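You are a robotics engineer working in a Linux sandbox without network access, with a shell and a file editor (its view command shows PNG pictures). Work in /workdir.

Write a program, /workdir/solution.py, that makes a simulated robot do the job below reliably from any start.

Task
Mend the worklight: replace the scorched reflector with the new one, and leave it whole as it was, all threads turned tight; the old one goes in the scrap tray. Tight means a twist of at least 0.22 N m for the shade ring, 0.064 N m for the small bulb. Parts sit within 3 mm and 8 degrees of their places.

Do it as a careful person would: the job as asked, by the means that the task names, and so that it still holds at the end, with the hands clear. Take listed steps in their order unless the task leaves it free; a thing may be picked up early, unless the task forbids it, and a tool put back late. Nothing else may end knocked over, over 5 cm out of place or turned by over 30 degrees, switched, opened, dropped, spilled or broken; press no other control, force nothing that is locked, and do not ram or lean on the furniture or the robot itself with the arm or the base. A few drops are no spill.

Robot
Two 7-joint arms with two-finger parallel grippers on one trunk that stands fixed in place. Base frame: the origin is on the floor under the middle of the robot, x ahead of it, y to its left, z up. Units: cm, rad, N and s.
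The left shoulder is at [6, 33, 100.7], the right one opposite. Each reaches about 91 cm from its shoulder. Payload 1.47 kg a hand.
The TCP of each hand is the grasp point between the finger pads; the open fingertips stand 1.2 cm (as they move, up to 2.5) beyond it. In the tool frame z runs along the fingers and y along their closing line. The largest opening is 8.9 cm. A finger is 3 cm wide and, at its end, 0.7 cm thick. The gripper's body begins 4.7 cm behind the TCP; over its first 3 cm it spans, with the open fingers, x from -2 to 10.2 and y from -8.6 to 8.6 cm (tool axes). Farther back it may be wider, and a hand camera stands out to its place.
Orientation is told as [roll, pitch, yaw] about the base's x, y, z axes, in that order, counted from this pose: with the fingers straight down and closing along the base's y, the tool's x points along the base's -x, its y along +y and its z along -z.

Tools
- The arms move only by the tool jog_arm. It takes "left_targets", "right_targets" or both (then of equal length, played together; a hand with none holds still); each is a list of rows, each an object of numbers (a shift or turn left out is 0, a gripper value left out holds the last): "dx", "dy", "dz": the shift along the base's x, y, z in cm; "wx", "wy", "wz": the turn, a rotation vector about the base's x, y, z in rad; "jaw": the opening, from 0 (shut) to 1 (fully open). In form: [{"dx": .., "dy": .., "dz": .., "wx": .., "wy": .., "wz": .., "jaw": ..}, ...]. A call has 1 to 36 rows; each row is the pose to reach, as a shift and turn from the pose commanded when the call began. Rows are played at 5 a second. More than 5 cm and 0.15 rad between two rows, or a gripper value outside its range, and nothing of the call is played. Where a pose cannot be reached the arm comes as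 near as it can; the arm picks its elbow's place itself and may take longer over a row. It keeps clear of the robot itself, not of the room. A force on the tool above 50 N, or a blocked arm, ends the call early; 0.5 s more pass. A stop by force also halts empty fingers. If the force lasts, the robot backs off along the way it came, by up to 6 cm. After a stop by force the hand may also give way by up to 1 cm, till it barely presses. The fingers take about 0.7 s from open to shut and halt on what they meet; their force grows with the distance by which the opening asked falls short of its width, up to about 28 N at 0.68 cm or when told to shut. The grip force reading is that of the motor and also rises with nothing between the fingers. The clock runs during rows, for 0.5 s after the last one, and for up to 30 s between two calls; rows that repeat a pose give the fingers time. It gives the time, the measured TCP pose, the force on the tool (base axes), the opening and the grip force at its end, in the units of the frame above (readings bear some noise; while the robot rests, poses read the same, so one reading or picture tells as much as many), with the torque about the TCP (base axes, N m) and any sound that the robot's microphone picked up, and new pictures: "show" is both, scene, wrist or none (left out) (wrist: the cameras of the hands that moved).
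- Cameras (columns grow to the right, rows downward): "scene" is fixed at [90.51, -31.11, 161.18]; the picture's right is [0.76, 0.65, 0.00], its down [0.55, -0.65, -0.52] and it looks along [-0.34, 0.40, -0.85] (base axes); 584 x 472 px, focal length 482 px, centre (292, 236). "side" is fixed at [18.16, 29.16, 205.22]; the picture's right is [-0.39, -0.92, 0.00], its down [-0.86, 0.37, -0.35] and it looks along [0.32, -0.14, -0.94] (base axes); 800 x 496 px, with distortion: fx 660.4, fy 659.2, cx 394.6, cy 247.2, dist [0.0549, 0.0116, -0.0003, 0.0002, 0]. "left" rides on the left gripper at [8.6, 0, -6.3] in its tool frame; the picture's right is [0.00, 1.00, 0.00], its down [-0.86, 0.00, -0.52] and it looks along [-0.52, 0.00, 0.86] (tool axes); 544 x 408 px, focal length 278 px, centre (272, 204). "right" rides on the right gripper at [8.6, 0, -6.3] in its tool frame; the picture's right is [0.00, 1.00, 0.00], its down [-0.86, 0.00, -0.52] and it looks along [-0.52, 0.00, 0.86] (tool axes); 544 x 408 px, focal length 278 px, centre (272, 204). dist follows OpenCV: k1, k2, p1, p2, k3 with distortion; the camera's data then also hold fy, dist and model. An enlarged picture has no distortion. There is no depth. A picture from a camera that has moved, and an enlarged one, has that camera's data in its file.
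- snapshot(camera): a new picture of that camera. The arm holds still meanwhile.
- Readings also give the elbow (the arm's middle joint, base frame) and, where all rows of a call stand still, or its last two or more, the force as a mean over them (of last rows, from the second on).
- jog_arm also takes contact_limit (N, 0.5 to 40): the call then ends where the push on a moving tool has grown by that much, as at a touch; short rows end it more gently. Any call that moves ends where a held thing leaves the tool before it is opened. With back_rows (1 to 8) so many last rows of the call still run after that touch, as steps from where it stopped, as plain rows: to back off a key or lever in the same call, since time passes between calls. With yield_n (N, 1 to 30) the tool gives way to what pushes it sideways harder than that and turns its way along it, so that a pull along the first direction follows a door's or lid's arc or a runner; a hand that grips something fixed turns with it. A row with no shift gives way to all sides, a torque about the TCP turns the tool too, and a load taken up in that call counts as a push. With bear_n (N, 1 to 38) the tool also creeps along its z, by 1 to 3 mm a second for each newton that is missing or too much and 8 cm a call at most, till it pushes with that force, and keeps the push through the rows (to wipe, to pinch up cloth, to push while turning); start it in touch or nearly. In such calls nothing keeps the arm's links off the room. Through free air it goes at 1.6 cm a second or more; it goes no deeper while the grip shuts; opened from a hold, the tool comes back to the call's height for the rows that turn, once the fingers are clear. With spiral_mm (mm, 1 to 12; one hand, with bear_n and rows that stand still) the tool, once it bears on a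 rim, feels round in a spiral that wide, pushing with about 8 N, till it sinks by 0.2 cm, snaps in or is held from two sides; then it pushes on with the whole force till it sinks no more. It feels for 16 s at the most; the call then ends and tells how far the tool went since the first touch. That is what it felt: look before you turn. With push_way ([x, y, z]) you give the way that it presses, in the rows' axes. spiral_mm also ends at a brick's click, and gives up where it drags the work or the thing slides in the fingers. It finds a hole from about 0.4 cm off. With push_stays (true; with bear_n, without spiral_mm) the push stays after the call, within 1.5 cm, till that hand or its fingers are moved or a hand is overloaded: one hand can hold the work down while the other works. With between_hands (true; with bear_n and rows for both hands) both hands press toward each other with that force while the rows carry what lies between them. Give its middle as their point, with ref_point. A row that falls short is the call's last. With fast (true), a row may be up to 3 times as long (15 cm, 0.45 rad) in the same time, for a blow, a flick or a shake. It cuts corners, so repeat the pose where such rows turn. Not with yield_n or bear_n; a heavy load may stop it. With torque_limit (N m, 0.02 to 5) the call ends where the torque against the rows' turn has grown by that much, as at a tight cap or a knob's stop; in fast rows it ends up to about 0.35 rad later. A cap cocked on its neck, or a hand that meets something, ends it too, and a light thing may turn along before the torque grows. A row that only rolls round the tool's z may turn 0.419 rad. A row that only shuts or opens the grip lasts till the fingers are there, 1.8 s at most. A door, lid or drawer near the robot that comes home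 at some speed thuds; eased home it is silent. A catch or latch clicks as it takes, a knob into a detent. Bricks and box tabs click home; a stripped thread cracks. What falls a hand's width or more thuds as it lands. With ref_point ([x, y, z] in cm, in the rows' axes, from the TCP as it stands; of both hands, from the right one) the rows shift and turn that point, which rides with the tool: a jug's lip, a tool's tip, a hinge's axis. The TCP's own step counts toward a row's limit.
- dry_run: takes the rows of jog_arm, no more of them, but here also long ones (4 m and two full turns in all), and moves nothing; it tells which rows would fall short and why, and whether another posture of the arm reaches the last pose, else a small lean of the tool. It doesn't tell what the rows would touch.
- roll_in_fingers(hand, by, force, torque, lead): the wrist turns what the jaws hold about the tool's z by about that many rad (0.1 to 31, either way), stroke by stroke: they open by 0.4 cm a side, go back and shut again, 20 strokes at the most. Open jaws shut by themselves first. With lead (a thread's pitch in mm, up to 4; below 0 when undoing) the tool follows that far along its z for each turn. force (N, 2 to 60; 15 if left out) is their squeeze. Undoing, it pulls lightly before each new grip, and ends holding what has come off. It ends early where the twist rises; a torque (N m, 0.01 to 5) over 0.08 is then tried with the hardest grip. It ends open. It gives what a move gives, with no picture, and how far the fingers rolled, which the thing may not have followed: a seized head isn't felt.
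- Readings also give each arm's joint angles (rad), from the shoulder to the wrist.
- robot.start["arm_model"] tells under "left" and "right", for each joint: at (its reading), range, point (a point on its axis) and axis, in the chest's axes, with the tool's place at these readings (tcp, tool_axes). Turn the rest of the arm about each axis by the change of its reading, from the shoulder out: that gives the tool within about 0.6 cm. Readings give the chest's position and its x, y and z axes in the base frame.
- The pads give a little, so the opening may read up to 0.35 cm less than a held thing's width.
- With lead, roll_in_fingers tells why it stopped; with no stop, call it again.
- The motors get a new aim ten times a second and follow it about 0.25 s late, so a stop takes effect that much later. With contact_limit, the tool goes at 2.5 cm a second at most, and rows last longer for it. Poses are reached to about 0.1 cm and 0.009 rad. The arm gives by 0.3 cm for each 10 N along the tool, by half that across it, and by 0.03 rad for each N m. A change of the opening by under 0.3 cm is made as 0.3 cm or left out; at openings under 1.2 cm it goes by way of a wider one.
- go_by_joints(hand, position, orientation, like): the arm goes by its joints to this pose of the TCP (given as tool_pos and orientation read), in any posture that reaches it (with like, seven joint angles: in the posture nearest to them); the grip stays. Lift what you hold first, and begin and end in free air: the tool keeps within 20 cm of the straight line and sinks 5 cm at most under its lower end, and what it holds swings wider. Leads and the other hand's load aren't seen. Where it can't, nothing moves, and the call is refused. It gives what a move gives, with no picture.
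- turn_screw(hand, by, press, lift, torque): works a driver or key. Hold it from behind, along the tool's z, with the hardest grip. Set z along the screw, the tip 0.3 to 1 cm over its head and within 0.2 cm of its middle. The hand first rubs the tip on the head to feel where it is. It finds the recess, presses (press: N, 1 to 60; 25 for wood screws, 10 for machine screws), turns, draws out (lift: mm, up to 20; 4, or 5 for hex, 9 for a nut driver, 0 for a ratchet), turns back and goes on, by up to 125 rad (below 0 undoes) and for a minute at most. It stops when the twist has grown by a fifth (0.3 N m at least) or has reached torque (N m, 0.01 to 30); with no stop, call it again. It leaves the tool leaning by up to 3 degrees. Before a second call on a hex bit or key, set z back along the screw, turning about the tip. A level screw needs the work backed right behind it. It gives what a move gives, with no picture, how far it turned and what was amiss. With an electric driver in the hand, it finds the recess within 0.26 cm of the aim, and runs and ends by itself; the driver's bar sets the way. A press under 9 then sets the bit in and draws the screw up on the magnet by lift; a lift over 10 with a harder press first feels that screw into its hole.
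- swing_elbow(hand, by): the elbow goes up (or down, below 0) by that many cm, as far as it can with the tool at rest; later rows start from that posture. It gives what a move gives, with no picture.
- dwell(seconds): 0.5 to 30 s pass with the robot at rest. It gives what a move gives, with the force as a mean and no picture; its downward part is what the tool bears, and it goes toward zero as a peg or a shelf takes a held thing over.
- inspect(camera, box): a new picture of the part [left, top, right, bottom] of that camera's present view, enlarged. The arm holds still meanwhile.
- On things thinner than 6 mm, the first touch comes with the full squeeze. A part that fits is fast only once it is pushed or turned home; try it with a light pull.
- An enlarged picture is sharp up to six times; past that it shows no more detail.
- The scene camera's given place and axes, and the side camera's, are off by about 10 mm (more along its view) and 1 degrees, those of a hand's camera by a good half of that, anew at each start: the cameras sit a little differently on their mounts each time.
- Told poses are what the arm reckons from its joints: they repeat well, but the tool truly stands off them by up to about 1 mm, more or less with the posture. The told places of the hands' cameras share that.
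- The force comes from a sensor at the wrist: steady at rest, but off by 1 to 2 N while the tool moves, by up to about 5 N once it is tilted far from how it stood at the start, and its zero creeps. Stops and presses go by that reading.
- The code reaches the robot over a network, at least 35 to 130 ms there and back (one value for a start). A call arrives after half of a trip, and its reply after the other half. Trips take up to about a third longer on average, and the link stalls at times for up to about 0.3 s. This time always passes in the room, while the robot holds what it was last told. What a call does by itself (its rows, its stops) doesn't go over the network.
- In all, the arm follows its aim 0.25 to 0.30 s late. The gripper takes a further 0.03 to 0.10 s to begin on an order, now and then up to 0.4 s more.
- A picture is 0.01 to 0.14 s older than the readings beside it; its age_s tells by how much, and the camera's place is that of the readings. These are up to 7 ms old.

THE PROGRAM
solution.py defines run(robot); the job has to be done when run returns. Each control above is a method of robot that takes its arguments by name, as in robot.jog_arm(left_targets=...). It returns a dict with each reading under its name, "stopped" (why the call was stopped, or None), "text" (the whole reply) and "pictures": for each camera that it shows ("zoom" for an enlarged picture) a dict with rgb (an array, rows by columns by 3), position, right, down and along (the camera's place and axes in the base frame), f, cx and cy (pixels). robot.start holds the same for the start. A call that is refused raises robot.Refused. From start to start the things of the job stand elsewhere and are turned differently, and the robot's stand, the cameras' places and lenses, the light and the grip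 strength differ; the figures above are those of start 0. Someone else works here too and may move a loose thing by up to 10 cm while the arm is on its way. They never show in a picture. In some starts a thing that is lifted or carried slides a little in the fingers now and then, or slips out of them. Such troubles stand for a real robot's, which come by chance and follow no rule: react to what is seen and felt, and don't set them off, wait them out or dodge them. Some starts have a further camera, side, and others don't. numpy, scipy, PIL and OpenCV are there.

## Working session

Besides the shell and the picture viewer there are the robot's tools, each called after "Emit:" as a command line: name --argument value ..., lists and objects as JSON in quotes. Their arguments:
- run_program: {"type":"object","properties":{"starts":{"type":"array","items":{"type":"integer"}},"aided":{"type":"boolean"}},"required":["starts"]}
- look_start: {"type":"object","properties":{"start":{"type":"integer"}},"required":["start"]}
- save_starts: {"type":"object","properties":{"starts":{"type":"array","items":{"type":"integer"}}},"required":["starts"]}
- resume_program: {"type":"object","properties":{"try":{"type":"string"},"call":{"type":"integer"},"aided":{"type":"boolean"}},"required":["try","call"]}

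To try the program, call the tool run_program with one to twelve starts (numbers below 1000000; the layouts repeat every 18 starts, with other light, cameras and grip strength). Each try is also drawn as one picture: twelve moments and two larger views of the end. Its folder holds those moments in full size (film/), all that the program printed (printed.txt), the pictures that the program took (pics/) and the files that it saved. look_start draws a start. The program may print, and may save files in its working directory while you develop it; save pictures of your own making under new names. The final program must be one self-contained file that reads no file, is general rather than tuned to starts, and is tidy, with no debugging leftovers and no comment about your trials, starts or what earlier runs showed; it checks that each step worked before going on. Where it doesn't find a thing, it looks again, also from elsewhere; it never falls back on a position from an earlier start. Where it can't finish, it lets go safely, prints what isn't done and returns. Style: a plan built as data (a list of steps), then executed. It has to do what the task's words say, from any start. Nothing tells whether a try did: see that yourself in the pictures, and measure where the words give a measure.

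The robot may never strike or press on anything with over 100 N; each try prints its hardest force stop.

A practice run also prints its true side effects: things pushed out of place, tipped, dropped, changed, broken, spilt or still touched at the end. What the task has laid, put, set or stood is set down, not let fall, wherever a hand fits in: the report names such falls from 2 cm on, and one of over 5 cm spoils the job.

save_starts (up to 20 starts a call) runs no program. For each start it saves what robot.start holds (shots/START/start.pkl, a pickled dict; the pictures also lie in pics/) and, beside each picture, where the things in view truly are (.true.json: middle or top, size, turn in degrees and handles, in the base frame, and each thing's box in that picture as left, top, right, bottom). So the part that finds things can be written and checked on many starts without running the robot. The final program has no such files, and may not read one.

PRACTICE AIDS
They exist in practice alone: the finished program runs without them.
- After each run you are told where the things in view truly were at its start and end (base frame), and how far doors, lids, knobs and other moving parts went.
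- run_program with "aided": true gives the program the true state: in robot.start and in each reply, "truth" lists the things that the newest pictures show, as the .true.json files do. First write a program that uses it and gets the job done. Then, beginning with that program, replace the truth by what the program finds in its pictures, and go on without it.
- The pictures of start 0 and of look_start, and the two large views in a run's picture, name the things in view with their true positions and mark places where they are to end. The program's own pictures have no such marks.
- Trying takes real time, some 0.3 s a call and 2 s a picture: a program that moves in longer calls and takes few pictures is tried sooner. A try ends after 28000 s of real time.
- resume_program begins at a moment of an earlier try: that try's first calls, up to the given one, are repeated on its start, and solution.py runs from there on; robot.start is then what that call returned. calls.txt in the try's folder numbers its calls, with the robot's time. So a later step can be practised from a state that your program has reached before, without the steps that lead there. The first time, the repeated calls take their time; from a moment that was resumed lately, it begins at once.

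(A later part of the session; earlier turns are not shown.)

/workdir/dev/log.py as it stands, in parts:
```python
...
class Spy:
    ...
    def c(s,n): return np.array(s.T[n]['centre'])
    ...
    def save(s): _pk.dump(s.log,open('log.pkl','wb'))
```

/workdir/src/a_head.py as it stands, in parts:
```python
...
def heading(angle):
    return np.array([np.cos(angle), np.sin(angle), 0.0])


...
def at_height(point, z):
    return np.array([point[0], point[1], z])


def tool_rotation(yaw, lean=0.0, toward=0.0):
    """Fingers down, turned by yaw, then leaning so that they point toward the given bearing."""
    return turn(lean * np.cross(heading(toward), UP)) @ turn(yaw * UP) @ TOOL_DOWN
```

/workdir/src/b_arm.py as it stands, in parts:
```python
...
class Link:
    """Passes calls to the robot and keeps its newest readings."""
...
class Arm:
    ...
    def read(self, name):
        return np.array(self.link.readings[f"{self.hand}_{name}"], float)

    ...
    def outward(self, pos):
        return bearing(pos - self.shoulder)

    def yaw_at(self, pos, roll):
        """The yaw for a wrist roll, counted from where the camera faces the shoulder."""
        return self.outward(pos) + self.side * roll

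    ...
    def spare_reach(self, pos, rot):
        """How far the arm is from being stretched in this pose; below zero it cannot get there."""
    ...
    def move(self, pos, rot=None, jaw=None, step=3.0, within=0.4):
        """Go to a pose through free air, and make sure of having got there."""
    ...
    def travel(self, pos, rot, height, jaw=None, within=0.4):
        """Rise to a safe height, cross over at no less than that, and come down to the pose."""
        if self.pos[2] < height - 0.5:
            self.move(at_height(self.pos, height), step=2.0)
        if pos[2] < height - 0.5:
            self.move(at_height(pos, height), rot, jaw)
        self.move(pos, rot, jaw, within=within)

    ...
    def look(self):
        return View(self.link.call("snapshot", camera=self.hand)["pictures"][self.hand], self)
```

```bash
cd /workdir && ls . src dev runs && cat src/a_head.py src/b_arm.py dev/log.py dev/e13.py
```

```text
.:
dev
mont.py
pics
runs
shots
solution.py
src
start0
summ.py
v

dev:
e1.py
e10.py
e11.py
e12.py
e13.py
e2.py
e3.py
e4.py
e5.py
e6.py
e7.py
e8.py
e9.py
lib0.py
log.py
ortho.py

runs:
002_start11
003_start11
004_start11
005_start11
006_start11
007_start11
008_start11
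009_start11
010_start11
011_start11
012_start11
013_start11
014_start11
015_start11
016_start11
017_start4
017_start5
017_start9

src:
a_head.py
b_arm.py
"""Mend the worklight: take it apart, swap the reflector and build it up again.

Lengths are in cm, angles in rad, forces in N and twists in N m; places are in the base frame.
"""
from dataclasses import dataclass, field

import cv2
import numpy as np
from scipy import ndimage
from scipy.spatial.transform import Rotation

UP = np.array([0.0, 0.0, 1.0])
TOOL_DOWN = np.diag([-1.0, 1.0, -1.0])
FULL_OPENING = 8.9


class Trouble(Exception):
    """A step did not work out; it may be tried again."""


def turn(vector):
    return Rotation.from_rotvec(vector).as_matrix()


def turn_between(a, b):
    """The shortest turn, as a rotation vector, that takes direction a to direction b."""
    axis = np.cross(a, b)
    size = np.linalg.norm(axis)
    return axis / size * np.arctan2(size, a @ b) if size > 1e-9 else np.zeros(3)


def angle_between(a, b):
    return float(np.arctan2(np.linalg.norm(np.cross(a, b)), a @ b))


def unit(vector):
    return vector / np.linalg.norm(vector, axis=-1, keepdims=True)


def heading(angle):
    return np.array([np.cos(angle), np.sin(angle), 0.0])


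def bearing(vector):
    return float(np.arctan2(vector[1], vector[0]))


def level_gap(a, b):
    return float(np.hypot(a[0] - b[0], a[1] - b[1]))


def at_height(point, z):
    return np.array([point[0], point[1], z])


def tool_rotation(yaw, lean=0.0, toward=0.0):
    """Fingers down, turned by yaw, then leaning so that they point toward the given bearing."""
    return turn(lean * np.cross(heading(toward), UP)) @ turn(yaw * UP) @ TOOL_DOWN


# ---------------------------------------------------------------- the arms

class Link:
    """Passes calls to the robot and keeps its newest readings."""

    def __init__(self, robot):
        self.robot = robot
        self.readings = robot.start

    def call(self, name, **arguments):
        reply = getattr(self.robot, name)(**arguments)
        if "left_tool_pos" in reply:
            self.readings = reply
        return reply


def heard(reply, sound):
    return any(line.startswith("heard") and sound in line for line in reply["text"].splitlines())


class Arm:
    WRIST_MARGIN = 0.55

    def __init__(self, link, hand):
        self.link, self.hand = link, hand
        self.side = 1 if hand == "left" else -1
        model = link.robot.start["arm_model"][hand]
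        joints, tcp = np.array(model["point"]), np.array(model["tcp"])
        self.shoulder = np.array(link.readings["chest position"]) + joints[0]
        self.span = np.linalg.norm(joints[3] - joints[1]) + np.linalg.norm(joints[5] - joints[3])
        self.wrist_offset = np.linalg.norm(joints[6] - joints[5])
        self.hand_length = np.linalg.norm(tcp - joints[6])
        self.mount = np.zeros(6)

    def read(self, name):
        return np.array(self.link.readings[f"{self.hand}_{name}"], float)

    @property
    def pos(self):
        return self.read("tool_pos")

    @property
    def rot(self):
        return Rotation.from_euler("xyz", self.read("orientation")).as_matrix() @ TOOL_DOWN

    @property
    def width(self):
        return float(self.read("grip_width"))

    @property
    def force(self):
        mean = f"{self.hand}_mean force" in self.link.readings
        return self.read("mean force" if mean else "wrist_force")

    def outward(self, pos):
        return bearing(pos - self.shoulder)

    def yaw_at(self, pos, roll):
        """The yaw for a wrist roll, counted from where the camera faces the shoulder."""
        return self.outward(pos) + self.side * roll

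    def roll_of(self, pos, rot):
        return (self.side * (self.split(rot)[1] - self.outward(pos))) % (2 * np.pi)

    @staticmethod
    def split(rot):
        """A tool rotation as its lean (a rotation vector) and its yaw."""
        lean = turn_between(-UP, rot[:, 2])
        return lean, bearing(-(turn(-lean) @ rot)[:, 0])

    def spare_reach(self, pos, rot):
        """How far the arm is from being stretched in this pose; below zero it cannot get there."""
        if abs(self.roll_of(pos, rot) - np.pi) > np.pi - self.WRIST_MARGIN:
            return -np.inf
        wrist = pos - self.hand_length * rot[:, 2] - self.shoulder
        along = wrist @ rot[:, 2]
        across = np.linalg.norm(wrist - along * rot[:, 2])
        return self.span - np.hypot(across - self.wrist_offset, along)

    def jog(self, rows, **options):
        return self.link.call("jog_arm", **{f"{self.hand}_targets": rows}, **options)

    def nudge(self, shift=(0, 0, 0), spin=(0, 0, 0), steps=1, hold=0, jaw=None, **options):
        """Shift and turn the commanded pose in equal steps, then stand still for some rows."""
        whole = np.concatenate([shift, spin]).astype(float)
        shares = [k / steps for k in range(1, steps + 1)] + [1.0] * hold
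        return self.jog([self.row(share * whole, jaw) for share in shares], **options)

    @staticmethod
    def row(values, jaw=None):
        row = dict(zip(("dx", "dy", "dz", "wx", "wy", "wz"), map(float, values)))
        if jaw is not None:
            row["jaw"] = float(np.clip(jaw / FULL_OPENING, 0, 1))
        return row

    def sweep(self, pos, rot, step, jaw=None, **options):
        """Go in a straight line, rolling the wrist the way round that its range allows."""
        first_pos, (first_lean, first_yaw) = self.pos, self.split(self.rot)
        lean, yaw = self.split(rot)
        wound = self.yaw_at(first_pos, self.read("joint angles")[6] + np.pi)
        first_yaw += 2 * np.pi * round((wound - first_yaw) / (2 * np.pi))
        if abs((yaw - first_yaw + np.pi) % (2 * np.pi) - np.pi) < 0.2:
            yaw += 2 * np.pi * round((first_yaw - yaw) / (2 * np.pi))
        else:
            yaw = self.yaw_at(pos, self.roll_of(pos, rot))
        swing = np.hypot(yaw - first_yaw, np.linalg.norm(lean - first_lean))
        count = int(np.ceil(max(np.linalg.norm(pos - first_pos) / step, swing / 0.14, 1)))
        path = [(first_pos + s * (pos - first_pos),
                 turn(first_lean + s * (lean - first_lean)) @ tool_rotation(first_yaw + s * (yaw - first_yaw)))
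                for s in np.linspace(0, 1, count + 1)]
        for k in range(0, count, 20):
            origin, facing = path[k]
            rows = [self.row([*(p - origin), *Rotation.from_matrix(r @ facing.T).as_rotvec()], jaw)
                    for p, r in path[k + 1:k + 21]]
            reply = self.jog(rows, **options)
            if reply["stopped"]:
                break
        return reply

    def move(self, pos, rot=None, jaw=None, step=3.0, within=0.4):
        """Go to a pose through free air, and make sure of having got there."""
        rot = self.rot if rot is None else rot
        for _ in range(4):
            reply = self.sweep(pos, rot, step, jaw)
            if reply["stopped"]:
                raise Trouble(f"the {self.hand} arm was stopped: {reply['stopped']}")
            miss = np.linalg.norm(self.pos - pos)
            if miss < within and Rotation.from_matrix(self.rot @ rot.T).magnitude() < 0.02:
                return
        if miss > 0.6:
            raise Trouble(f"the {self.hand} arm fell {miss:.1f} cm short")

    def travel(self, pos, rot, height, jaw=None, within=0.4):
        """Rise to a safe height, cross over at no less than that, and come down to the pose."""
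        if self.pos[2] < height - 0.5:
            self.move(at_height(self.pos, height), step=2.0)
        if pos[2] < height - 0.5:
            self.move(at_height(pos, height), rot, jaw)
        self.move(pos, rot, jaw, within=within)

    def feel(self, shift, limit=3.0, step=0.15):
        """Creep on until something is touched; tells whether it was."""
        steps = int(np.clip(np.ceil(np.linalg.norm(shift) / step), 1, 36))
        return bool(self.nudge(shift, steps=steps, contact_limit=limit)["stopped"])

    def set_jaw(self, opening):
        return self.nudge(hold=1, jaw=opening)

    def look(self):
        return View(self.link.call("snapshot", camera=self.hand)["pictures"][self.hand], self)



# ---- development harness
import pickle as _pk, time as _tm
np.set_printoptions(precision=2,suppress=True)
class Spy:
    def __init__(s,robot):
        s._r=robot; s.start=robot.start; s.Refused=robot.Refused; s.log=[]; s.T={}; s.last=robot.start; s.n=0; s.tag=''; s.verbose=True
        s._see(robot.start)
    def _see(s,r):
        for t in r.get('truth') or []:
            if 'centre' in t: s.T[t['name']]=t
    def c(s,n): return np.array(s.T[n]['centre'])
    def __getattr__(s,name):
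        def f(**kw):
            r=getattr(s._r,name)(**kw); s.n+=1; s._see(r)
            if 'left_tool_pos' in r: s.last=r
            h=kw.get('hand') or kw.get('camera') or ('left' if 'left_targets' in kw else 'right')
            for cam,p in (r.get('pictures') or {}).items():
                q=dict(p); q['rgb']=cv2.imencode('.png',p['rgb'])[1]
                s.log.append(dict(n=s.n,tag=s.tag,cam=cam,pic=q,read={k:v for k,v in s.last.items() if k.startswith(cam+'_')},truth={t['name']:t for t in r.get('truth') or [] if 'centre' in t}))
            if s.verbose and name not in('snapshot','inspect') and h in('left','right'):
                ex=[l[:110] for l in r['text'].split('\n') if not l.startswith(('left_','right_','chest','clock')) and 'joints allow' not in l]
                o={k:v for k,v in kw.items() if not k.endswith('targets') and k!='hand'}
                print(f"   #{s.n} {name[:4]} {h[0]} t{r['clock']:.0f}",r[h+'_tool_pos'],r[h+'_orientation'],'F',r.get(h+'_mean force',r[h+'_wrist_force']),'T',r[h+'_wrist_torque'][2],'w',r[h+'_grip_width'],'j7',r[h+'_joint angles'][6],o or '',ex or '')
            return r
        return f
    def save(s): _pk.dump(s.log,open('log.pkl','wb'))
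class View:
    def __init__(s,p,a): pass
def aim(arm,target,dist,roll):
    for lean in np.arange(0,.9,.1):
        rot=tool_rotation(arm.yaw_at(target,roll),lean,arm.outward(target))
        pos=target-dist*rot[:,2]
        if arm.spare_reach(pos,rot)>1.5: return pos,rot
def run(robot):
    spy=Spy(robot); link=Link(spy); arms=[Arm(link,h) for h in('left','right')]
    try:
        rest=lambda a:a.travel(np.array([36,40*a.side,104.]),tool_rotation(a.side*np.pi),102)
        for a in arms: a.travel(np.array([40,30*a.side,104.]),tool_rotation(a.side*np.pi),102,jaw=8.9)
        for a in arms:
            for y in (14,42):
                spy.tag='survey'
                a.travel(np.array([56,y*a.side,103.]),tool_rotation(np.pi,.54,0),102); a.look()
            L=spy.c('worklight')
            for roll in (1.0,3.1,5.2):
                spy.tag='cal'
                p,r=aim(a,at_height(L,83.4),14,roll); a.travel(p,r,95); a.look()
            rest(a)
    finally: spy.save()
```

View /workdir/start0/pics/000_scene.png

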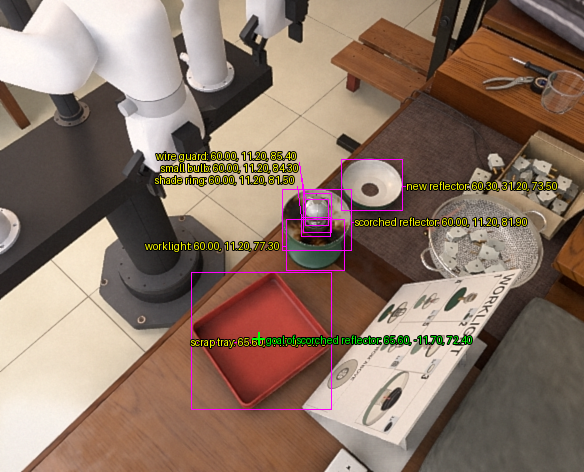

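```bash
cd /workdir && cat mont.py && ls runs/017_start4 runs/017_start4/pics && python3 mont.py v/a.png 4 480 $(ls runs/017_start4/pics/*left.png runs/017_start4/pics/*right.png | sort | tail -n 10) && python3 - <<'E'
import json,glob
for s in range(18):
    T={}
    for f in glob.glob(f'shots/{s}/pics/*.true.json'):
        d=json.load(open(f))
        for t in (d if isinstance(d,list) else d.get('things',d)):
            if isinstance(t,dict) and 'centre' in t: T[t['name']]=t
    print(s,{k:[round(x,1) for x in T[k]['centre'][:2]] for k in ('worklight','new reflector','scrap tray') if k in T}, T['scrap tray'].get('turn') if 'scrap tray' in T else None)
print(T)
E
```

```text
import sys
from PIL import Image, ImageDraw
def mont(files,out,cols=3,w=584,labels=None):
    ims=[Image.open(f).convert('RGB') if isinstance(f,str) else Image.fromarray(f) for f in files]
    ims=[im.resize((w,int(im.height*w/im.width)),Image.LANCZOS) for im in ims]
    h=max(im.height for im in ims)
    rows=(len(ims)+cols-1)//cols
    M=Image.new('RGB',(w*cols,h*rows))
    for k,im in enumerate(ims):
        d=ImageDraw.Draw(im); d.text((3,3),labels[k] if labels else (files[k][-30:] if isinstance(files[k],str) else str(k)),fill=(255,255,0))
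        M.paste(im,((k%cols)*w,(k//cols)*h))
    M.save(out)
if __name__=='__main__':
    mont(sys.argv[4:],sys.argv[1],int(sys.argv[2]),int(sys.argv[3]))
runs/017_start4:
calls.txt
film
film.png
log.pkl
pics
printed.txt
solution.py

runs/017_start4/pics:
000_left.json
000_left.png
000_right.json
000_right.png
000_scene.json
000_scene.png
000_side.json
000_side.png
008_left.json
008_left.png
010_left.json
010_left.png
014_left.json
014_left.png
016_left.json
016_left.png
019_left.json
019_left.png
024_right.json
024_right.png
026_right.json
026_right.png
029_right.json
029_right.png
031_right.json
031_right.png
034_right.json
034_right.png
0 {'worklight': [60.0, 11.2], 'new reflector': [60.3, 31.2], 'scrap tray': [65.6, -11.7]} None
1 {'worklight': [64.7, -0.4], 'new reflector': [66.3, 21.7], 'scrap tray': [70.9, -25.4]} None
2 {'worklight': [61.9, 7.0], 'new reflector': [61.5, 31.0], 'scrap tray': [64.8, -18.1]} None
3 {'worklight': [65.5, 10.0], 'new reflector': [67.1, 44.5], 'scrap tray': [73.0, -17.0]} None
4 {'worklight': [49.5, -5.9], 'new reflector': [50.6, 18.2], 'scrap tray': [53.9, -35.1]} None
5 {'worklight': [72.0, 12.3], 'new reflector': [69.6, 35.8]} None
6 {'worklight': [49.7, 2.9], 'new reflector': [50.3, 29.6], 'scrap tray': [52.6, -29.4]} None
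7 {'worklight': [64.6, 5.7], 'new reflector': [65.4, 25.8]} None
8 {'worklight': [57.2, 4.5], 'new reflector': [55.2, 26.5], 'scrap tray': [59.9, -27.1]} None
9 {'worklight': [65.7, -17.7], 'new reflector': [66.2, 17.6]} None
10 {'worklight': [64.0, -6.4], 'new reflector': [69.8, 14.7]} None
11 {'worklight': [55.0, 1.6], 'new reflector': [55.7, 23.3], 'scrap tray': [58.0, -25.0]} None
12 {'worklight': [50.5, -0.1], 'new reflector': [50.5, 23.5], 'scrap tray': [58.3, -32.0]} None
13 {'worklight': [67.2, -12.6], 'new reflector': [61.1, 19.2], 'scrap tray': [63.1, -36.3]} None
14 {'worklight': [54.1, 15.4], 'new reflector': [59.2, 37.3], 'scrap tray': [62.8, -24.7]} None
15 {'worklight': [64.1, -14.4], 'new reflector': [55.3, 22.5]} None
16 {'worklight': [58.6, 9.6], 'new reflector': [58.5, 30.7]} None
17 {'worklight': [50.9, 9.5], 'new reflector': [50.6, 34.2], 'scrap tray': [54.0, -29.7]} None
{'worklight': {'name': 'worklight', 'centre': [50.9, 9.5, 77.3], 'size': [12.0, 12.0, 10.6], 'yaw': -101.0, 'tilt': 0, 'foot_top_z': [72.0, 82.6], 'box': [137, 149, 208, 222]}, 'new reflector': {'name': 'new reflector', 'centre': [50.6, 34.2, 73.5], 'size': [13.7, 13.7, 3.0], 'yaw': 122.0, 'tilt': 0, 'foot_top_z': [72.0, 75.0], 'box': [274, 148, 356, 223]}, 'shade ring': {'name': 'shade ring', 'centre': [50.9, 9.5, 81.5], 'size': [5.8, 5.8, 1.9], 'yaw': -101.0, 'tilt': 0, 'foot_top_z': [80.6, 82.5], 'box': [135, 190, 176, 225]}, 'small bulb': {'name': 'small bulb', 'centre': [50.9, 9.5, 84.3], 'size': [4.5, 4.3, 7.4], 'yaw': -101.0, 'tilt': 0, 'foot_top_z': [80.6, 88.0], 'box': [124, 206, 161, 244]}, 'wire guard': {'name': 'wire guard', 'centre': [50.9, 9.5, 85.4], 'size': [5.5, 5.4, 7.2], 'yaw': -101.0, 'tilt': 0, 'foot_top_z': [81.7, 89.0], 'box': [117, 195, 172, 251]}, 'scorched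 reflector': {'name': 'scorched reflector', 'centre': [50.9, 9.5, 81.9], 'size': [13.7, 13.7, 3.0], 'yaw': -101.0, 'tilt': 0, 'foot_top_z': [80.4, 83.4], 'box': [100, 170, 199, 253]}, 'scrap tray': {'name': 'scrap tray', 'centre': [54.0, -29.7, 73.7], 'size': [20.0, 19.0, 3.5], 'yaw': -92.0, 'tilt': 0, 'foot_top_z': [72.0, 75.5], 'box': [0, 163, 34, 247]}}
```

View /workdir/v/a.png

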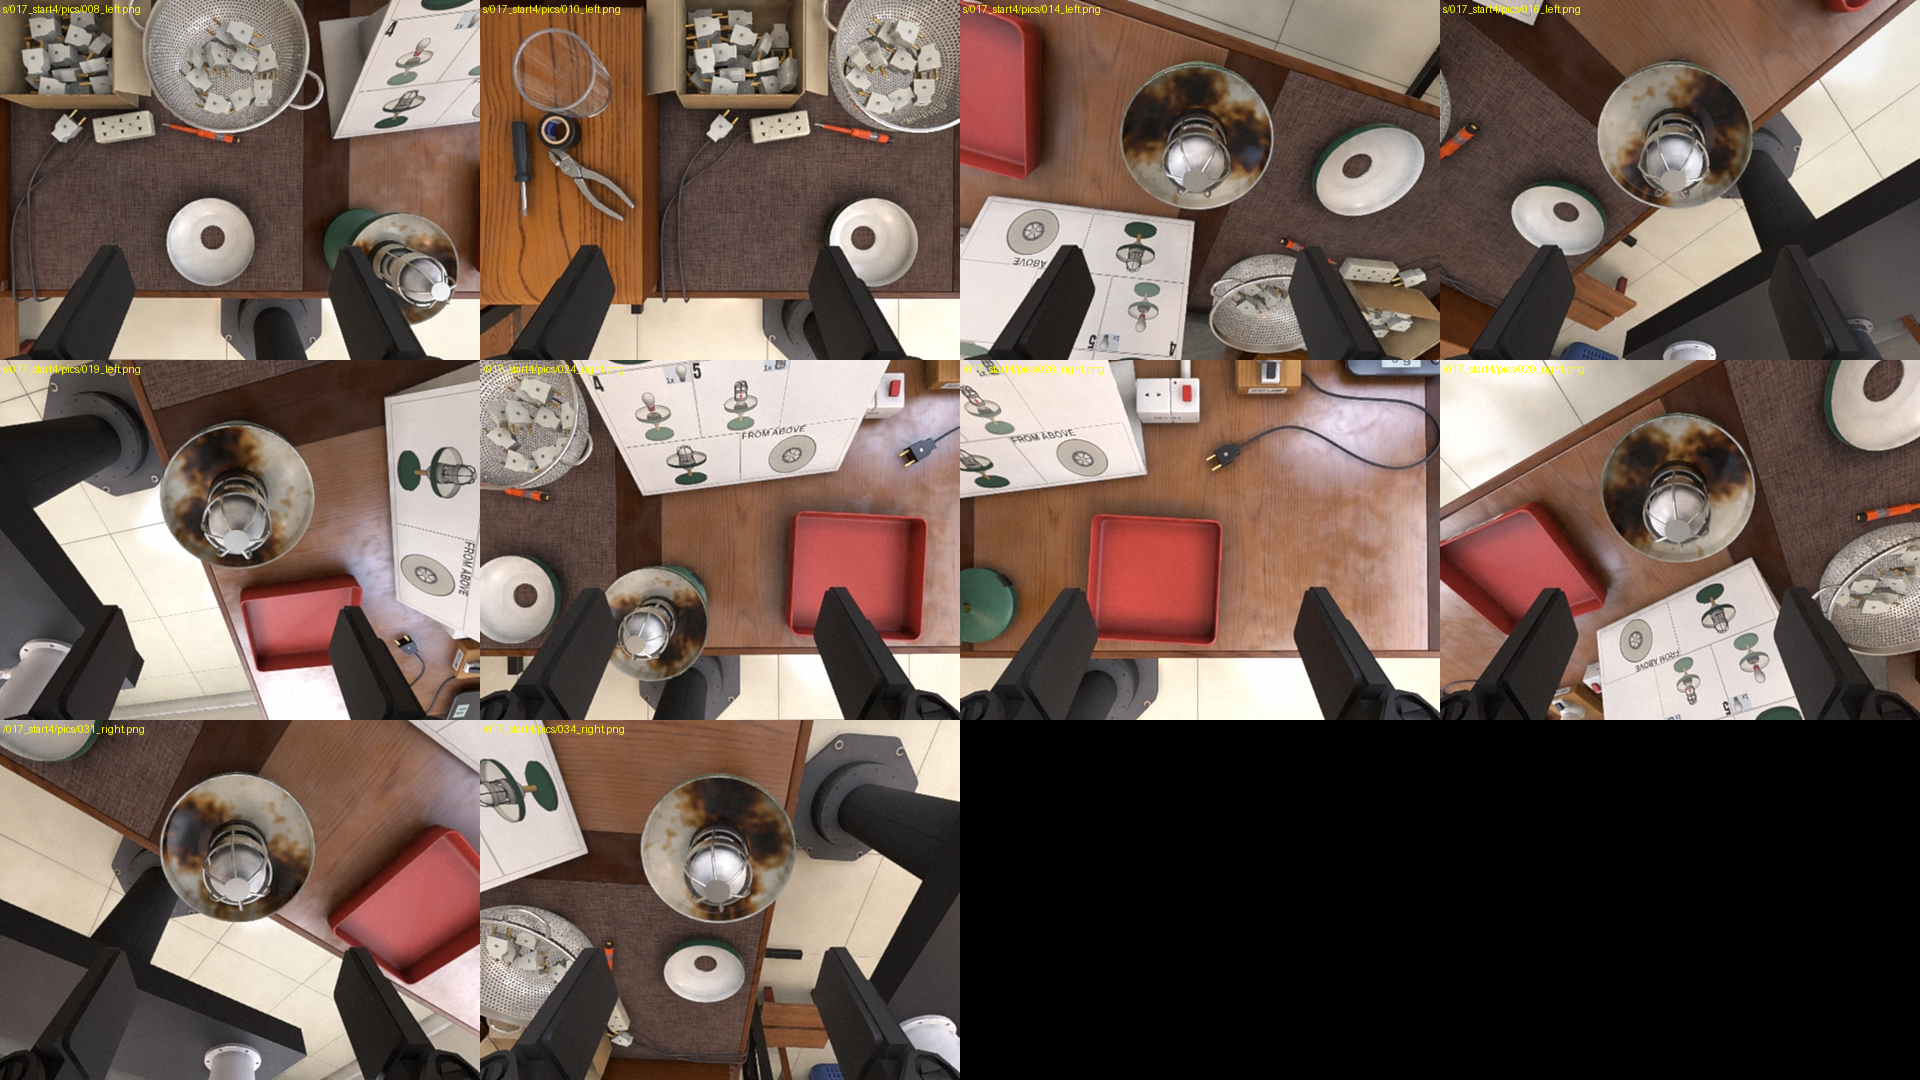

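```bash
cd /workdir && python3 - <<'E'
import pickle,numpy as np
np.set_printoptions(precision=3,suppress=True)
s=pickle.load(open('shots/0/start.pkl','rb'))
print(s.keys())
for h in('left','right'):
    m=s['arm_model'][h]
    for k,v in m.items(): print(h,k,np.array(v).tolist() if k!='x' else v)
E
cat runs/017_start5/printed.txt | cut -c1-330 | tail -n 12; cat runs/017_start9/printed.txt | cut -c1-330 | tail -n 12
```

```text
dict_keys(['stopped', 'text', 'clock', 'left_tool_pos', 'left_orientation', 'left_wrist_force', 'left_wrist_torque', 'left_grip_width', 'left_gripper_force', 'left_joint angles', 'left_elbow', 'right_tool_pos', 'right_orientation', 'right_wrist_force', 'right_wrist_torque', 'right_grip_width', 'right_gripper_force', 'right_joint angles', 'right_elbow', 'chest position', 'chest axes', 'pictures', 'arm_model'])
left at [1.43292, -0.74159, -0.82257, 2.17869, -0.51871, 1.52926, -2.35358]
left range [[-3.05433, 3.05433], [-2.02458, 2.05949], [-3.05433, 3.05433], [-0.05236, 3.15905], [-3.05433, 3.05433], [-1.65806, 3.10669], [-3.05433, 3.05433]]
left point [[6.0, 33.0, 0.0], [6.0, 33.0, 0.0], [3.28, 52.6, 21.61], [7.45, 50.52, 24.02], [34.54, 28.8, 29.24], [34.54, 28.8, 29.24], [39.9, 23.44, 19.52]]
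left axis [[0.0, 0.0, -1.0], [0.9905, 0.1375, 0.0], [0.0929, -0.669, -0.7374], [0.5996, 0.6289, -0.495], [-0.7055, 0.7073, 0.044], [0.708, 0.7062, 0.0003], [0.0015, -0.002, 1.0]]
left slides [False, False, False, False, False, False, False]
left tcp [39.87, 23.47, 4.54]
left tool_axes [[-1.0, -0.0013, 0.0015], [-0.0013, 1.0, 0.002], [-0.0015, 0.002, -1.0]]
right at [0.52046, 0.00035, 0.06807, 1.86558, 0.0007, 1.27758, -2.55167]
right range [[-3.05433, 3.05433], [-2.02458, 2.05949], [-3.05433, 3.05433], [-0.05236, 3.15905], [-3.05433, 3.05433], [-1.65806, 3.10669], [-3.05433, 3.05433]]
right point [[6.0, -33.0, 0.0], [6.0, -33.0, 0.0], [6.01, -33.0, 29.3], [10.37, -30.08, 29.3], [39.51, -10.64, 26.75], [39.51, -10.64, 26.75], [45.81, -6.43, 17.04]]
right axis [[0.0, 0.0, 1.0], [-0.4972, 0.8676, 0.0], [0.0003, 0.0001, 1.0], [-0.5551, 0.8318, 0.0], [0.7959, 0.5311, -0.2908], [-0.5549, 0.8319, 0.0006], [-0.0019, -0.0005, -1.0]]
right slides [False, False, False, False, False, False, False]
right tcp [45.78, -6.44, 2.06]
right tool_axes [[-1.0, 0.0017, 0.0019], [0.0017, 1.0, -0.0005], [-0.0019, -0.0005, -1.0]]
  File "solution.py", line 260, in run
    rest(a)
    ~~~~^^^
  File "solution.py", line 250, in <lambda>
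    rest=lambda a:a.travel(np.array([36,40*a.side,104.]),tool_rotation(a.side*np.pi),102)
                  ~~~~~~~~^^^^^^^^^^^^^^^^^^^^^^^^^^^^^^^^^^^^^^^^^^^^^^^^^^^^^^^^^^^^^^^
  File "solution.py", line 196, in travel
    self.move(at_height(self.pos, height), step=2.0)
    ~~~~~~~~~^^^^^^^^^^^^^^^^^^^^^^^^^^^^^^^^^^^^^^^
  File "solution.py", line 191, in move
    raise Trouble(f"the {self.hand} arm fell {miss:.1f} cm short")
<run_path>.Trouble: the left arm fell 3.4 cm short
  File "<frozen runpy>", line 88, in _run_code
  File "solution.py", line 259, in run
    p,r=aim(a,at_height(L,83.4),14,roll); a.travel(p,r,95); a.look()
                                          ~~~~~~~~^^^^^^^^
  File "solution.py", line 199, in travel
    self.move(pos, rot, jaw, within=within)
    ~~~~~~~~~^^^^^^^^^^^^^^^^^^^^^^^^^^^^^^
  File "solution.py", line 191, in move
    raise Trouble(f"the {self.hand} arm fell {miss:.1f} cm short")
<run_path>.Trouble: the left arm fell 1.1 cm short
```

```bash
cd /workdir && python3 - <<'E'
s=open('src/b_arm.py').read()
s=s.replace("""        self.wrist_offset = np.linalg.norm(joints[6] - joints[5])
        self.hand_length = np.linalg.norm(tcp - joints[6])
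""","""        self.hand_length = abs((tcp - joints[5]) @ model["axis"][6])
        self.wrist_offset = np.linalg.norm(np.cross(tcp - joints[5], model["axis"][6]))
""")
s=s.replace("""    def jog(self, rows, **options):
""","""    def drawn_in(self, pos, rot):
        \"\"\"The place nearest to pos, at its height, that the arm reaches with ease.\"\"\"
        inward = -heading(self.outward(pos))
        places = (pos + shift * inward for shift in np.arange(0, 30, 0.25))
        return next((p for p in places if self.spare_reach(p, rot) > self.LEAST_SPARE), pos)

    def jog(self, rows, **options):
""")
s=s.replace("""    WRIST_MARGIN = 0.55
""","""    WRIST_MARGIN = 0.55
    LEAST_SPARE = 0.5
""")
s=s.replace("self.move(at_height(self.pos, height), step=2.0)","self.move(self.drawn_in(at_height(self.pos, height), self.rot), step=2.0)")
s=s.replace("self.move(at_height(pos, height), rot, jaw)","self.move(self.drawn_in(at_height(pos, height), rot), rot, jaw)")
open('src/b_arm.py','w').write(s)
E
cat > dev/e14.py <<'E'
class View:
    def __init__(s,p,a): pass
def aim(arm,target,dist,roll):
    for lean in np.arange(0,.9,.1):
        rot=tool_rotation(arm.yaw_at(target,roll),lean,arm.outward(target))
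        pos=target-dist*rot[:,2]
        if arm.spare_reach(pos,rot)>.5: return pos,rot
def run(robot):
    spy=Spy(robot); link=Link(spy); arms=[Arm(link,h) for h in('left','right')]
    spy.verbose=False
    try:
        rest=lambda a:a.travel(np.array([36,40*a.side,106.]),tool_rotation(a.side*np.pi),102)
        for a in arms: a.travel(np.array([40,30*a.side,106.]),tool_rotation(a.side*np.pi),102,jaw=8.9)
        for a in arms:
            for y in (13,39):
                spy.tag='survey'
                a.travel(np.array([47,y*a.side,114.]),tool_rotation(np.pi,.54,0),102); a.look()
        for a in arms:
            L=spy.c('worklight')
            for roll in (1.0,3.1,5.2):
                spy.tag='cal'
                p,r=aim(a,at_height(L,89),4.6,roll); a.travel(p,r,93); a.look()
            rest(a)
    finally: spy.save()
E
cat src/a_head.py src/b_arm.py dev/log.py dev/e14.py > solution.py
```

```text
(no output)
```

Emit:
run_program --starts '[18,19,21,23,27,28,32,35]' --aided true

```text
start 18: the program ran to its end; ended at 57 s after 29 calls; force stops 0; side effects: none; picture: runs/018_start18/film.png
truly, at the start (base frame, cm): worklight middle [60.0, 11.2, 77.3], turned -48.0 degrees; new reflector middle [60.3, 31.2, 73.5], turned 154.0 degrees; shade ring middle [60.0, 11.2, 81.5], turned -48.0 degrees; small bulb middle [60.0, 11.2, 84.3], turned -48.0 degrees; wire guard middle [60.0, 11.2, 85.4], turned -48.0 degrees; scorched reflector middle [60.0, 11.2, 81.9], turned -48.0 degrees; scrap tray top [65.6, -11.7, 72.4], turned -102.0 degrees; scrap tray middle [65.6, -11.7, 73.7], turned -102.0 degrees
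truly, at the end (base frame, cm): worklight middle [60.0, 11.2, 77.3], turned -48.0 degrees; new reflector middle [60.3, 31.2, 73.5], turned 154.0 degrees; shade ring middle [60.0, 11.2, 81.5], turned -48.0 degrees; small bulb middle [60.0, 11.2, 84.3], turned -48.0 degrees; wire guard middle [60.0, 11.2, 85.4], turned -48.0 degrees; scorched reflector middle [60.0, 11.2, 81.9], turned -48.0 degrees; scrap tray top [65.6, -11.7, 72.4], turned -102.0 degrees

start 19: the program ran to its end; ended at 59 s after 28 calls; force stops 0; side effects: none; picture: runs/018_start19/film.png
truly, at the start (base frame, cm): worklight middle [64.7, -0.4, 77.3], turned -125.0 degrees; new reflector middle [66.3, 21.7, 73.5], turned -4.0 degrees; shade ring middle [64.7, -0.4, 81.5], turned -125.0 degrees; small bulb middle [64.7, -0.4, 84.3], turned -125.0 degrees; wire guard middle [64.7, -0.4, 85.4], turned -125.0 degrees; scorched reflector middle [64.7, -0.4, 81.9], turned -125.0 degrees; scrap tray top [70.9, -25.4, 72.4], turned -80.0 degrees
truly, at the end (base frame, cm): worklight middle [64.7, -0.4, 77.3], turned -125.0 degrees; new reflector middle [66.3, 21.7, 73.5], turned -4.0 degrees; shade ring middle [64.7, -0.4, 81.5], turned -125.0 degrees; small bulb middle [64.7, -0.4, 84.3], turned -125.0 degrees; wire guard middle [64.7, -0.4, 85.4], turned -125.0 degrees; scorched reflector middle [64.7, -0.4, 81.9], turned -125.0 degrees; scrap tray top [70.9, -25.4, 72.4], turned -80.0 degrees

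start 21: the program ran to its end; ended at 57 s after 28 calls; force stops 0; side effects: none; picture: runs/018_start21/film.png
truly, at the start (base frame, cm): worklight middle [65.5, 10.0, 77.3], turned -108.0 degrees; new reflector middle [67.1, 44.5, 73.5], turned -174.0 degrees; shade ring middle [65.5, 10.0, 81.5], turned -108.0 degrees; small bulb middle [65.5, 10.0, 84.3], turned -108.0 degrees; wire guard middle [65.5, 10.0, 85.4], turned -108.0 degrees; scorched reflector middle [65.5, 10.0, 81.9], turned -108.0 degrees; scrap tray top [73.0, -17.0, 72.4], turned -87.0 degrees; scrap tray middle [73.0, -17.0, 73.7], turned -87.0 degrees
truly, at the end (base frame, cm): worklight middle [65.5, 10.0, 77.3], turned -108.0 degrees; new reflector middle [67.1, 44.5, 73.5], turned -174.0 degrees; shade ring middle [65.5, 10.0, 81.5], turned -108.0 degrees; small bulb middle [65.5, 10.0, 84.3], turned -108.0 degrees; wire guard middle [65.5, 10.0, 85.4], turned -108.0 degrees; scorched reflector middle [65.5, 10.0, 81.9], turned -108.0 degrees; scrap tray top [73.0, -17.0, 72.4], turned -87.0 degrees

start 23: the program ran to its end; ended at 58 s after 29 calls; force stops 0; side effects: none; picture: runs/018_start23/film.png
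truly, at the start (base frame, cm): worklight middle [72.0, 12.3, 77.3], turned -86.0 degrees; new reflector middle [69.6, 35.8, 73.5], turned 103.0 degrees; shade ring middle [72.0, 12.3, 81.5], turned -86.0 degrees; small bulb middle [72.0, 12.3, 84.3], turned -86.0 degrees; wire guard middle [72.0, 12.3, 85.4], turned -86.0 degrees; scorched reflector middle [72.0, 12.3, 81.9], turned -86.0 degrees; scrap tray top [73.0, -31.3, 72.4], turned -91.0 degrees
truly, at the end (base frame, cm): worklight middle [72.0, 12.3, 77.3], turned -86.0 degrees; new reflector middle [69.6, 35.8, 73.5], turned 103.0 degrees; shade ring middle [72.0, 12.3, 81.5], turned -86.0 degrees; small bulb middle [72.0, 12.3, 84.3], turned -86.0 degrees; wire guard middle [72.0, 12.3, 85.4], turned -86.0 degrees; scorched reflector middle [72.0, 12.3, 81.9], turned -86.0 degrees; scrap tray top [73.0, -31.3, 72.4], turned -91.0 degrees

start 27: the program ran to its end; ended at 61 s after 30 calls; force stops 0; side effects: none; picture: runs/018_start27/film.png
truly, at the start (base frame, cm): worklight middle [65.7, -17.7, 77.3], turned -118.0 degrees; new reflector middle [66.2, 17.6, 73.5], turned 1.0 degrees; shade ring middle [65.7, -17.7, 81.5], turned -118.0 degrees; small bulb middle [65.7, -17.7, 84.3], turned -118.0 degrees; wire guard middle [65.7, -17.7, 85.4], turned -118.0 degrees; scorched reflector middle [65.7, -17.7, 81.9], turned -118.0 degrees; scrap tray top [70.6, -45.0, 72.4], turned -82.0 degrees; scrap tray middle [70.6, -45.0, 73.7], turned -82.0 degrees
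truly, at the end (base frame, cm): worklight middle [65.7, -17.7, 77.3], turned -118.0 degrees; new reflector middle [66.2, 17.6, 73.5], turned 1.0 degrees; shade ring middle [65.7, -17.7, 81.5], turned -118.0 degrees; small bulb middle [65.7, -17.7, 84.3], turned -118.0 degrees; wire guard middle [65.7, -17.7, 85.4], turned -118.0 degrees; scorched reflector middle [65.7, -17.7, 81.9], turned -118.0 degrees; scrap tray top [70.6, -45.0, 72.4], turned -82.0 degrees

start 28: the program ran to its end; ended at 56 s after 28 calls; force stops 0; side effects: none; picture: runs/018_start28/film.png
truly, at the start (base frame, cm): worklight middle [64.0, -6.4, 77.3], turned -63.0 degrees; new reflector middle [69.8, 14.7, 73.5], turned -1.0 degrees; shade ring middle [64.0, -6.4, 81.5], turned -63.0 degrees; small bulb middle [64.0, -6.4, 84.3], turned -63.0 degrees; wire guard middle [64.0, -6.4, 85.4], turned -63.0 degrees; scorched reflector middle [64.0, -6.4, 81.9], turned -63.0 degrees; scrap tray top [68.0, -34.1, 72.4], turned -86.0 degrees; scrap tray middle [68.0, -34.1, 73.7], turned -86.0 degrees
truly, at the end (base frame, cm): worklight middle [64.0, -6.4, 77.3], turned -63.0 degrees; new reflector middle [69.8, 14.7, 73.5], turned -1.0 degrees; shade ring middle [64.0, -6.4, 81.5], turned -63.0 degrees; small bulb middle [64.0, -6.4, 84.3], turned -63.0 degrees; wire guard middle [64.0, -6.4, 85.4], turned -63.0 degrees; scorched reflector middle [64.0, -6.4, 81.9], turned -63.0 degrees; scrap tray top [68.0, -34.1, 72.4], turned -86.0 degrees

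start 32: the program ran to its end; ended at 58 s after 29 calls; force stops 0; side effects: none; picture: runs/018_start32/film.png
truly, at the start (base frame, cm): worklight middle [54.1, 15.4, 77.3], turned -100.0 degrees; new reflector middle [59.2, 37.3, 73.5], turned 2.0 degrees; shade ring middle [54.1, 15.4, 81.5], turned -100.0 degrees; small bulb middle [54.1, 15.4, 84.3], turned -100.0 degrees; wire guard middle [54.1, 15.4, 85.4], turned -100.0 degrees; scorched reflector middle [54.1, 15.4, 81.9], turned -100.0 degrees; scrap tray top [62.8, -24.7, 72.4], turned -85.0 degrees
truly, at the end (base frame, cm): worklight middle [54.1, 15.4, 77.3], turned -100.0 degrees; new reflector middle [59.2, 37.3, 73.5], turned 2.0 degrees; shade ring middle [54.1, 15.4, 81.5], turned -100.0 degrees; small bulb middle [54.1, 15.4, 84.3], turned -100.0 degrees; wire guard middle [54.1, 15.4, 85.4], turned -100.0 degrees; scorched reflector middle [54.1, 15.4, 81.9], turned -100.0 degrees; scrap tray top [62.8, -24.7, 72.4], turned -85.0 degrees

start 35: the program ran to its end; ended at 60 s after 29 calls; force stops 0; side effects: none; picture: runs/018_start35/film.png
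truly, at the start (base frame, cm): worklight middle [50.9, 9.5, 77.3], turned -101.0 degrees; new reflector middle [50.6, 34.2, 73.5], turned 122.0 degrees; shade ring middle [50.9, 9.5, 81.5], turned -101.0 degrees; small bulb middle [50.9, 9.5, 84.3], turned -101.0 degrees; wire guard middle [50.9, 9.5, 85.4], turned -101.0 degrees; scorched reflector middle [50.9, 9.5, 81.9], turned -101.0 degrees; scrap tray top [54.0, -29.7, 72.4], turned -92.0 degrees; scrap tray middle [54.0, -29.7, 73.7], turned -92.0 degrees; worklight leaflet middle [78.5, -5.4, 85.3], turned -88.0 degrees; orange tester screwdriver middle [68.0, 30.1, 72.6], turned -12.0 degrees
truly, at the end (base frame, cm): worklight middle [50.9, 9.5, 77.3], turned -101.0 degrees; new reflector middle [50.6, 34.2, 73.5], turned 122.0 degrees; shade ring middle [50.9, 9.5, 81.5], turned -101.0 degrees; small bulb middle [50.9, 9.5, 84.3], turned -101.0 degrees; wire guard middle [50.9, 9.5, 85.4], turned -101.0 degrees; scorched reflector middle [50.9, 9.5, 81.9], turned -101.0 degrees; scrap tray top [54.0, -29.7, 72.4], turned -92.0 degrees; scrap tray middle [54.0, -29.7, 73.7], turned -92.0 degrees; extension cord middle [48.2, 58.2, 67.3]
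```

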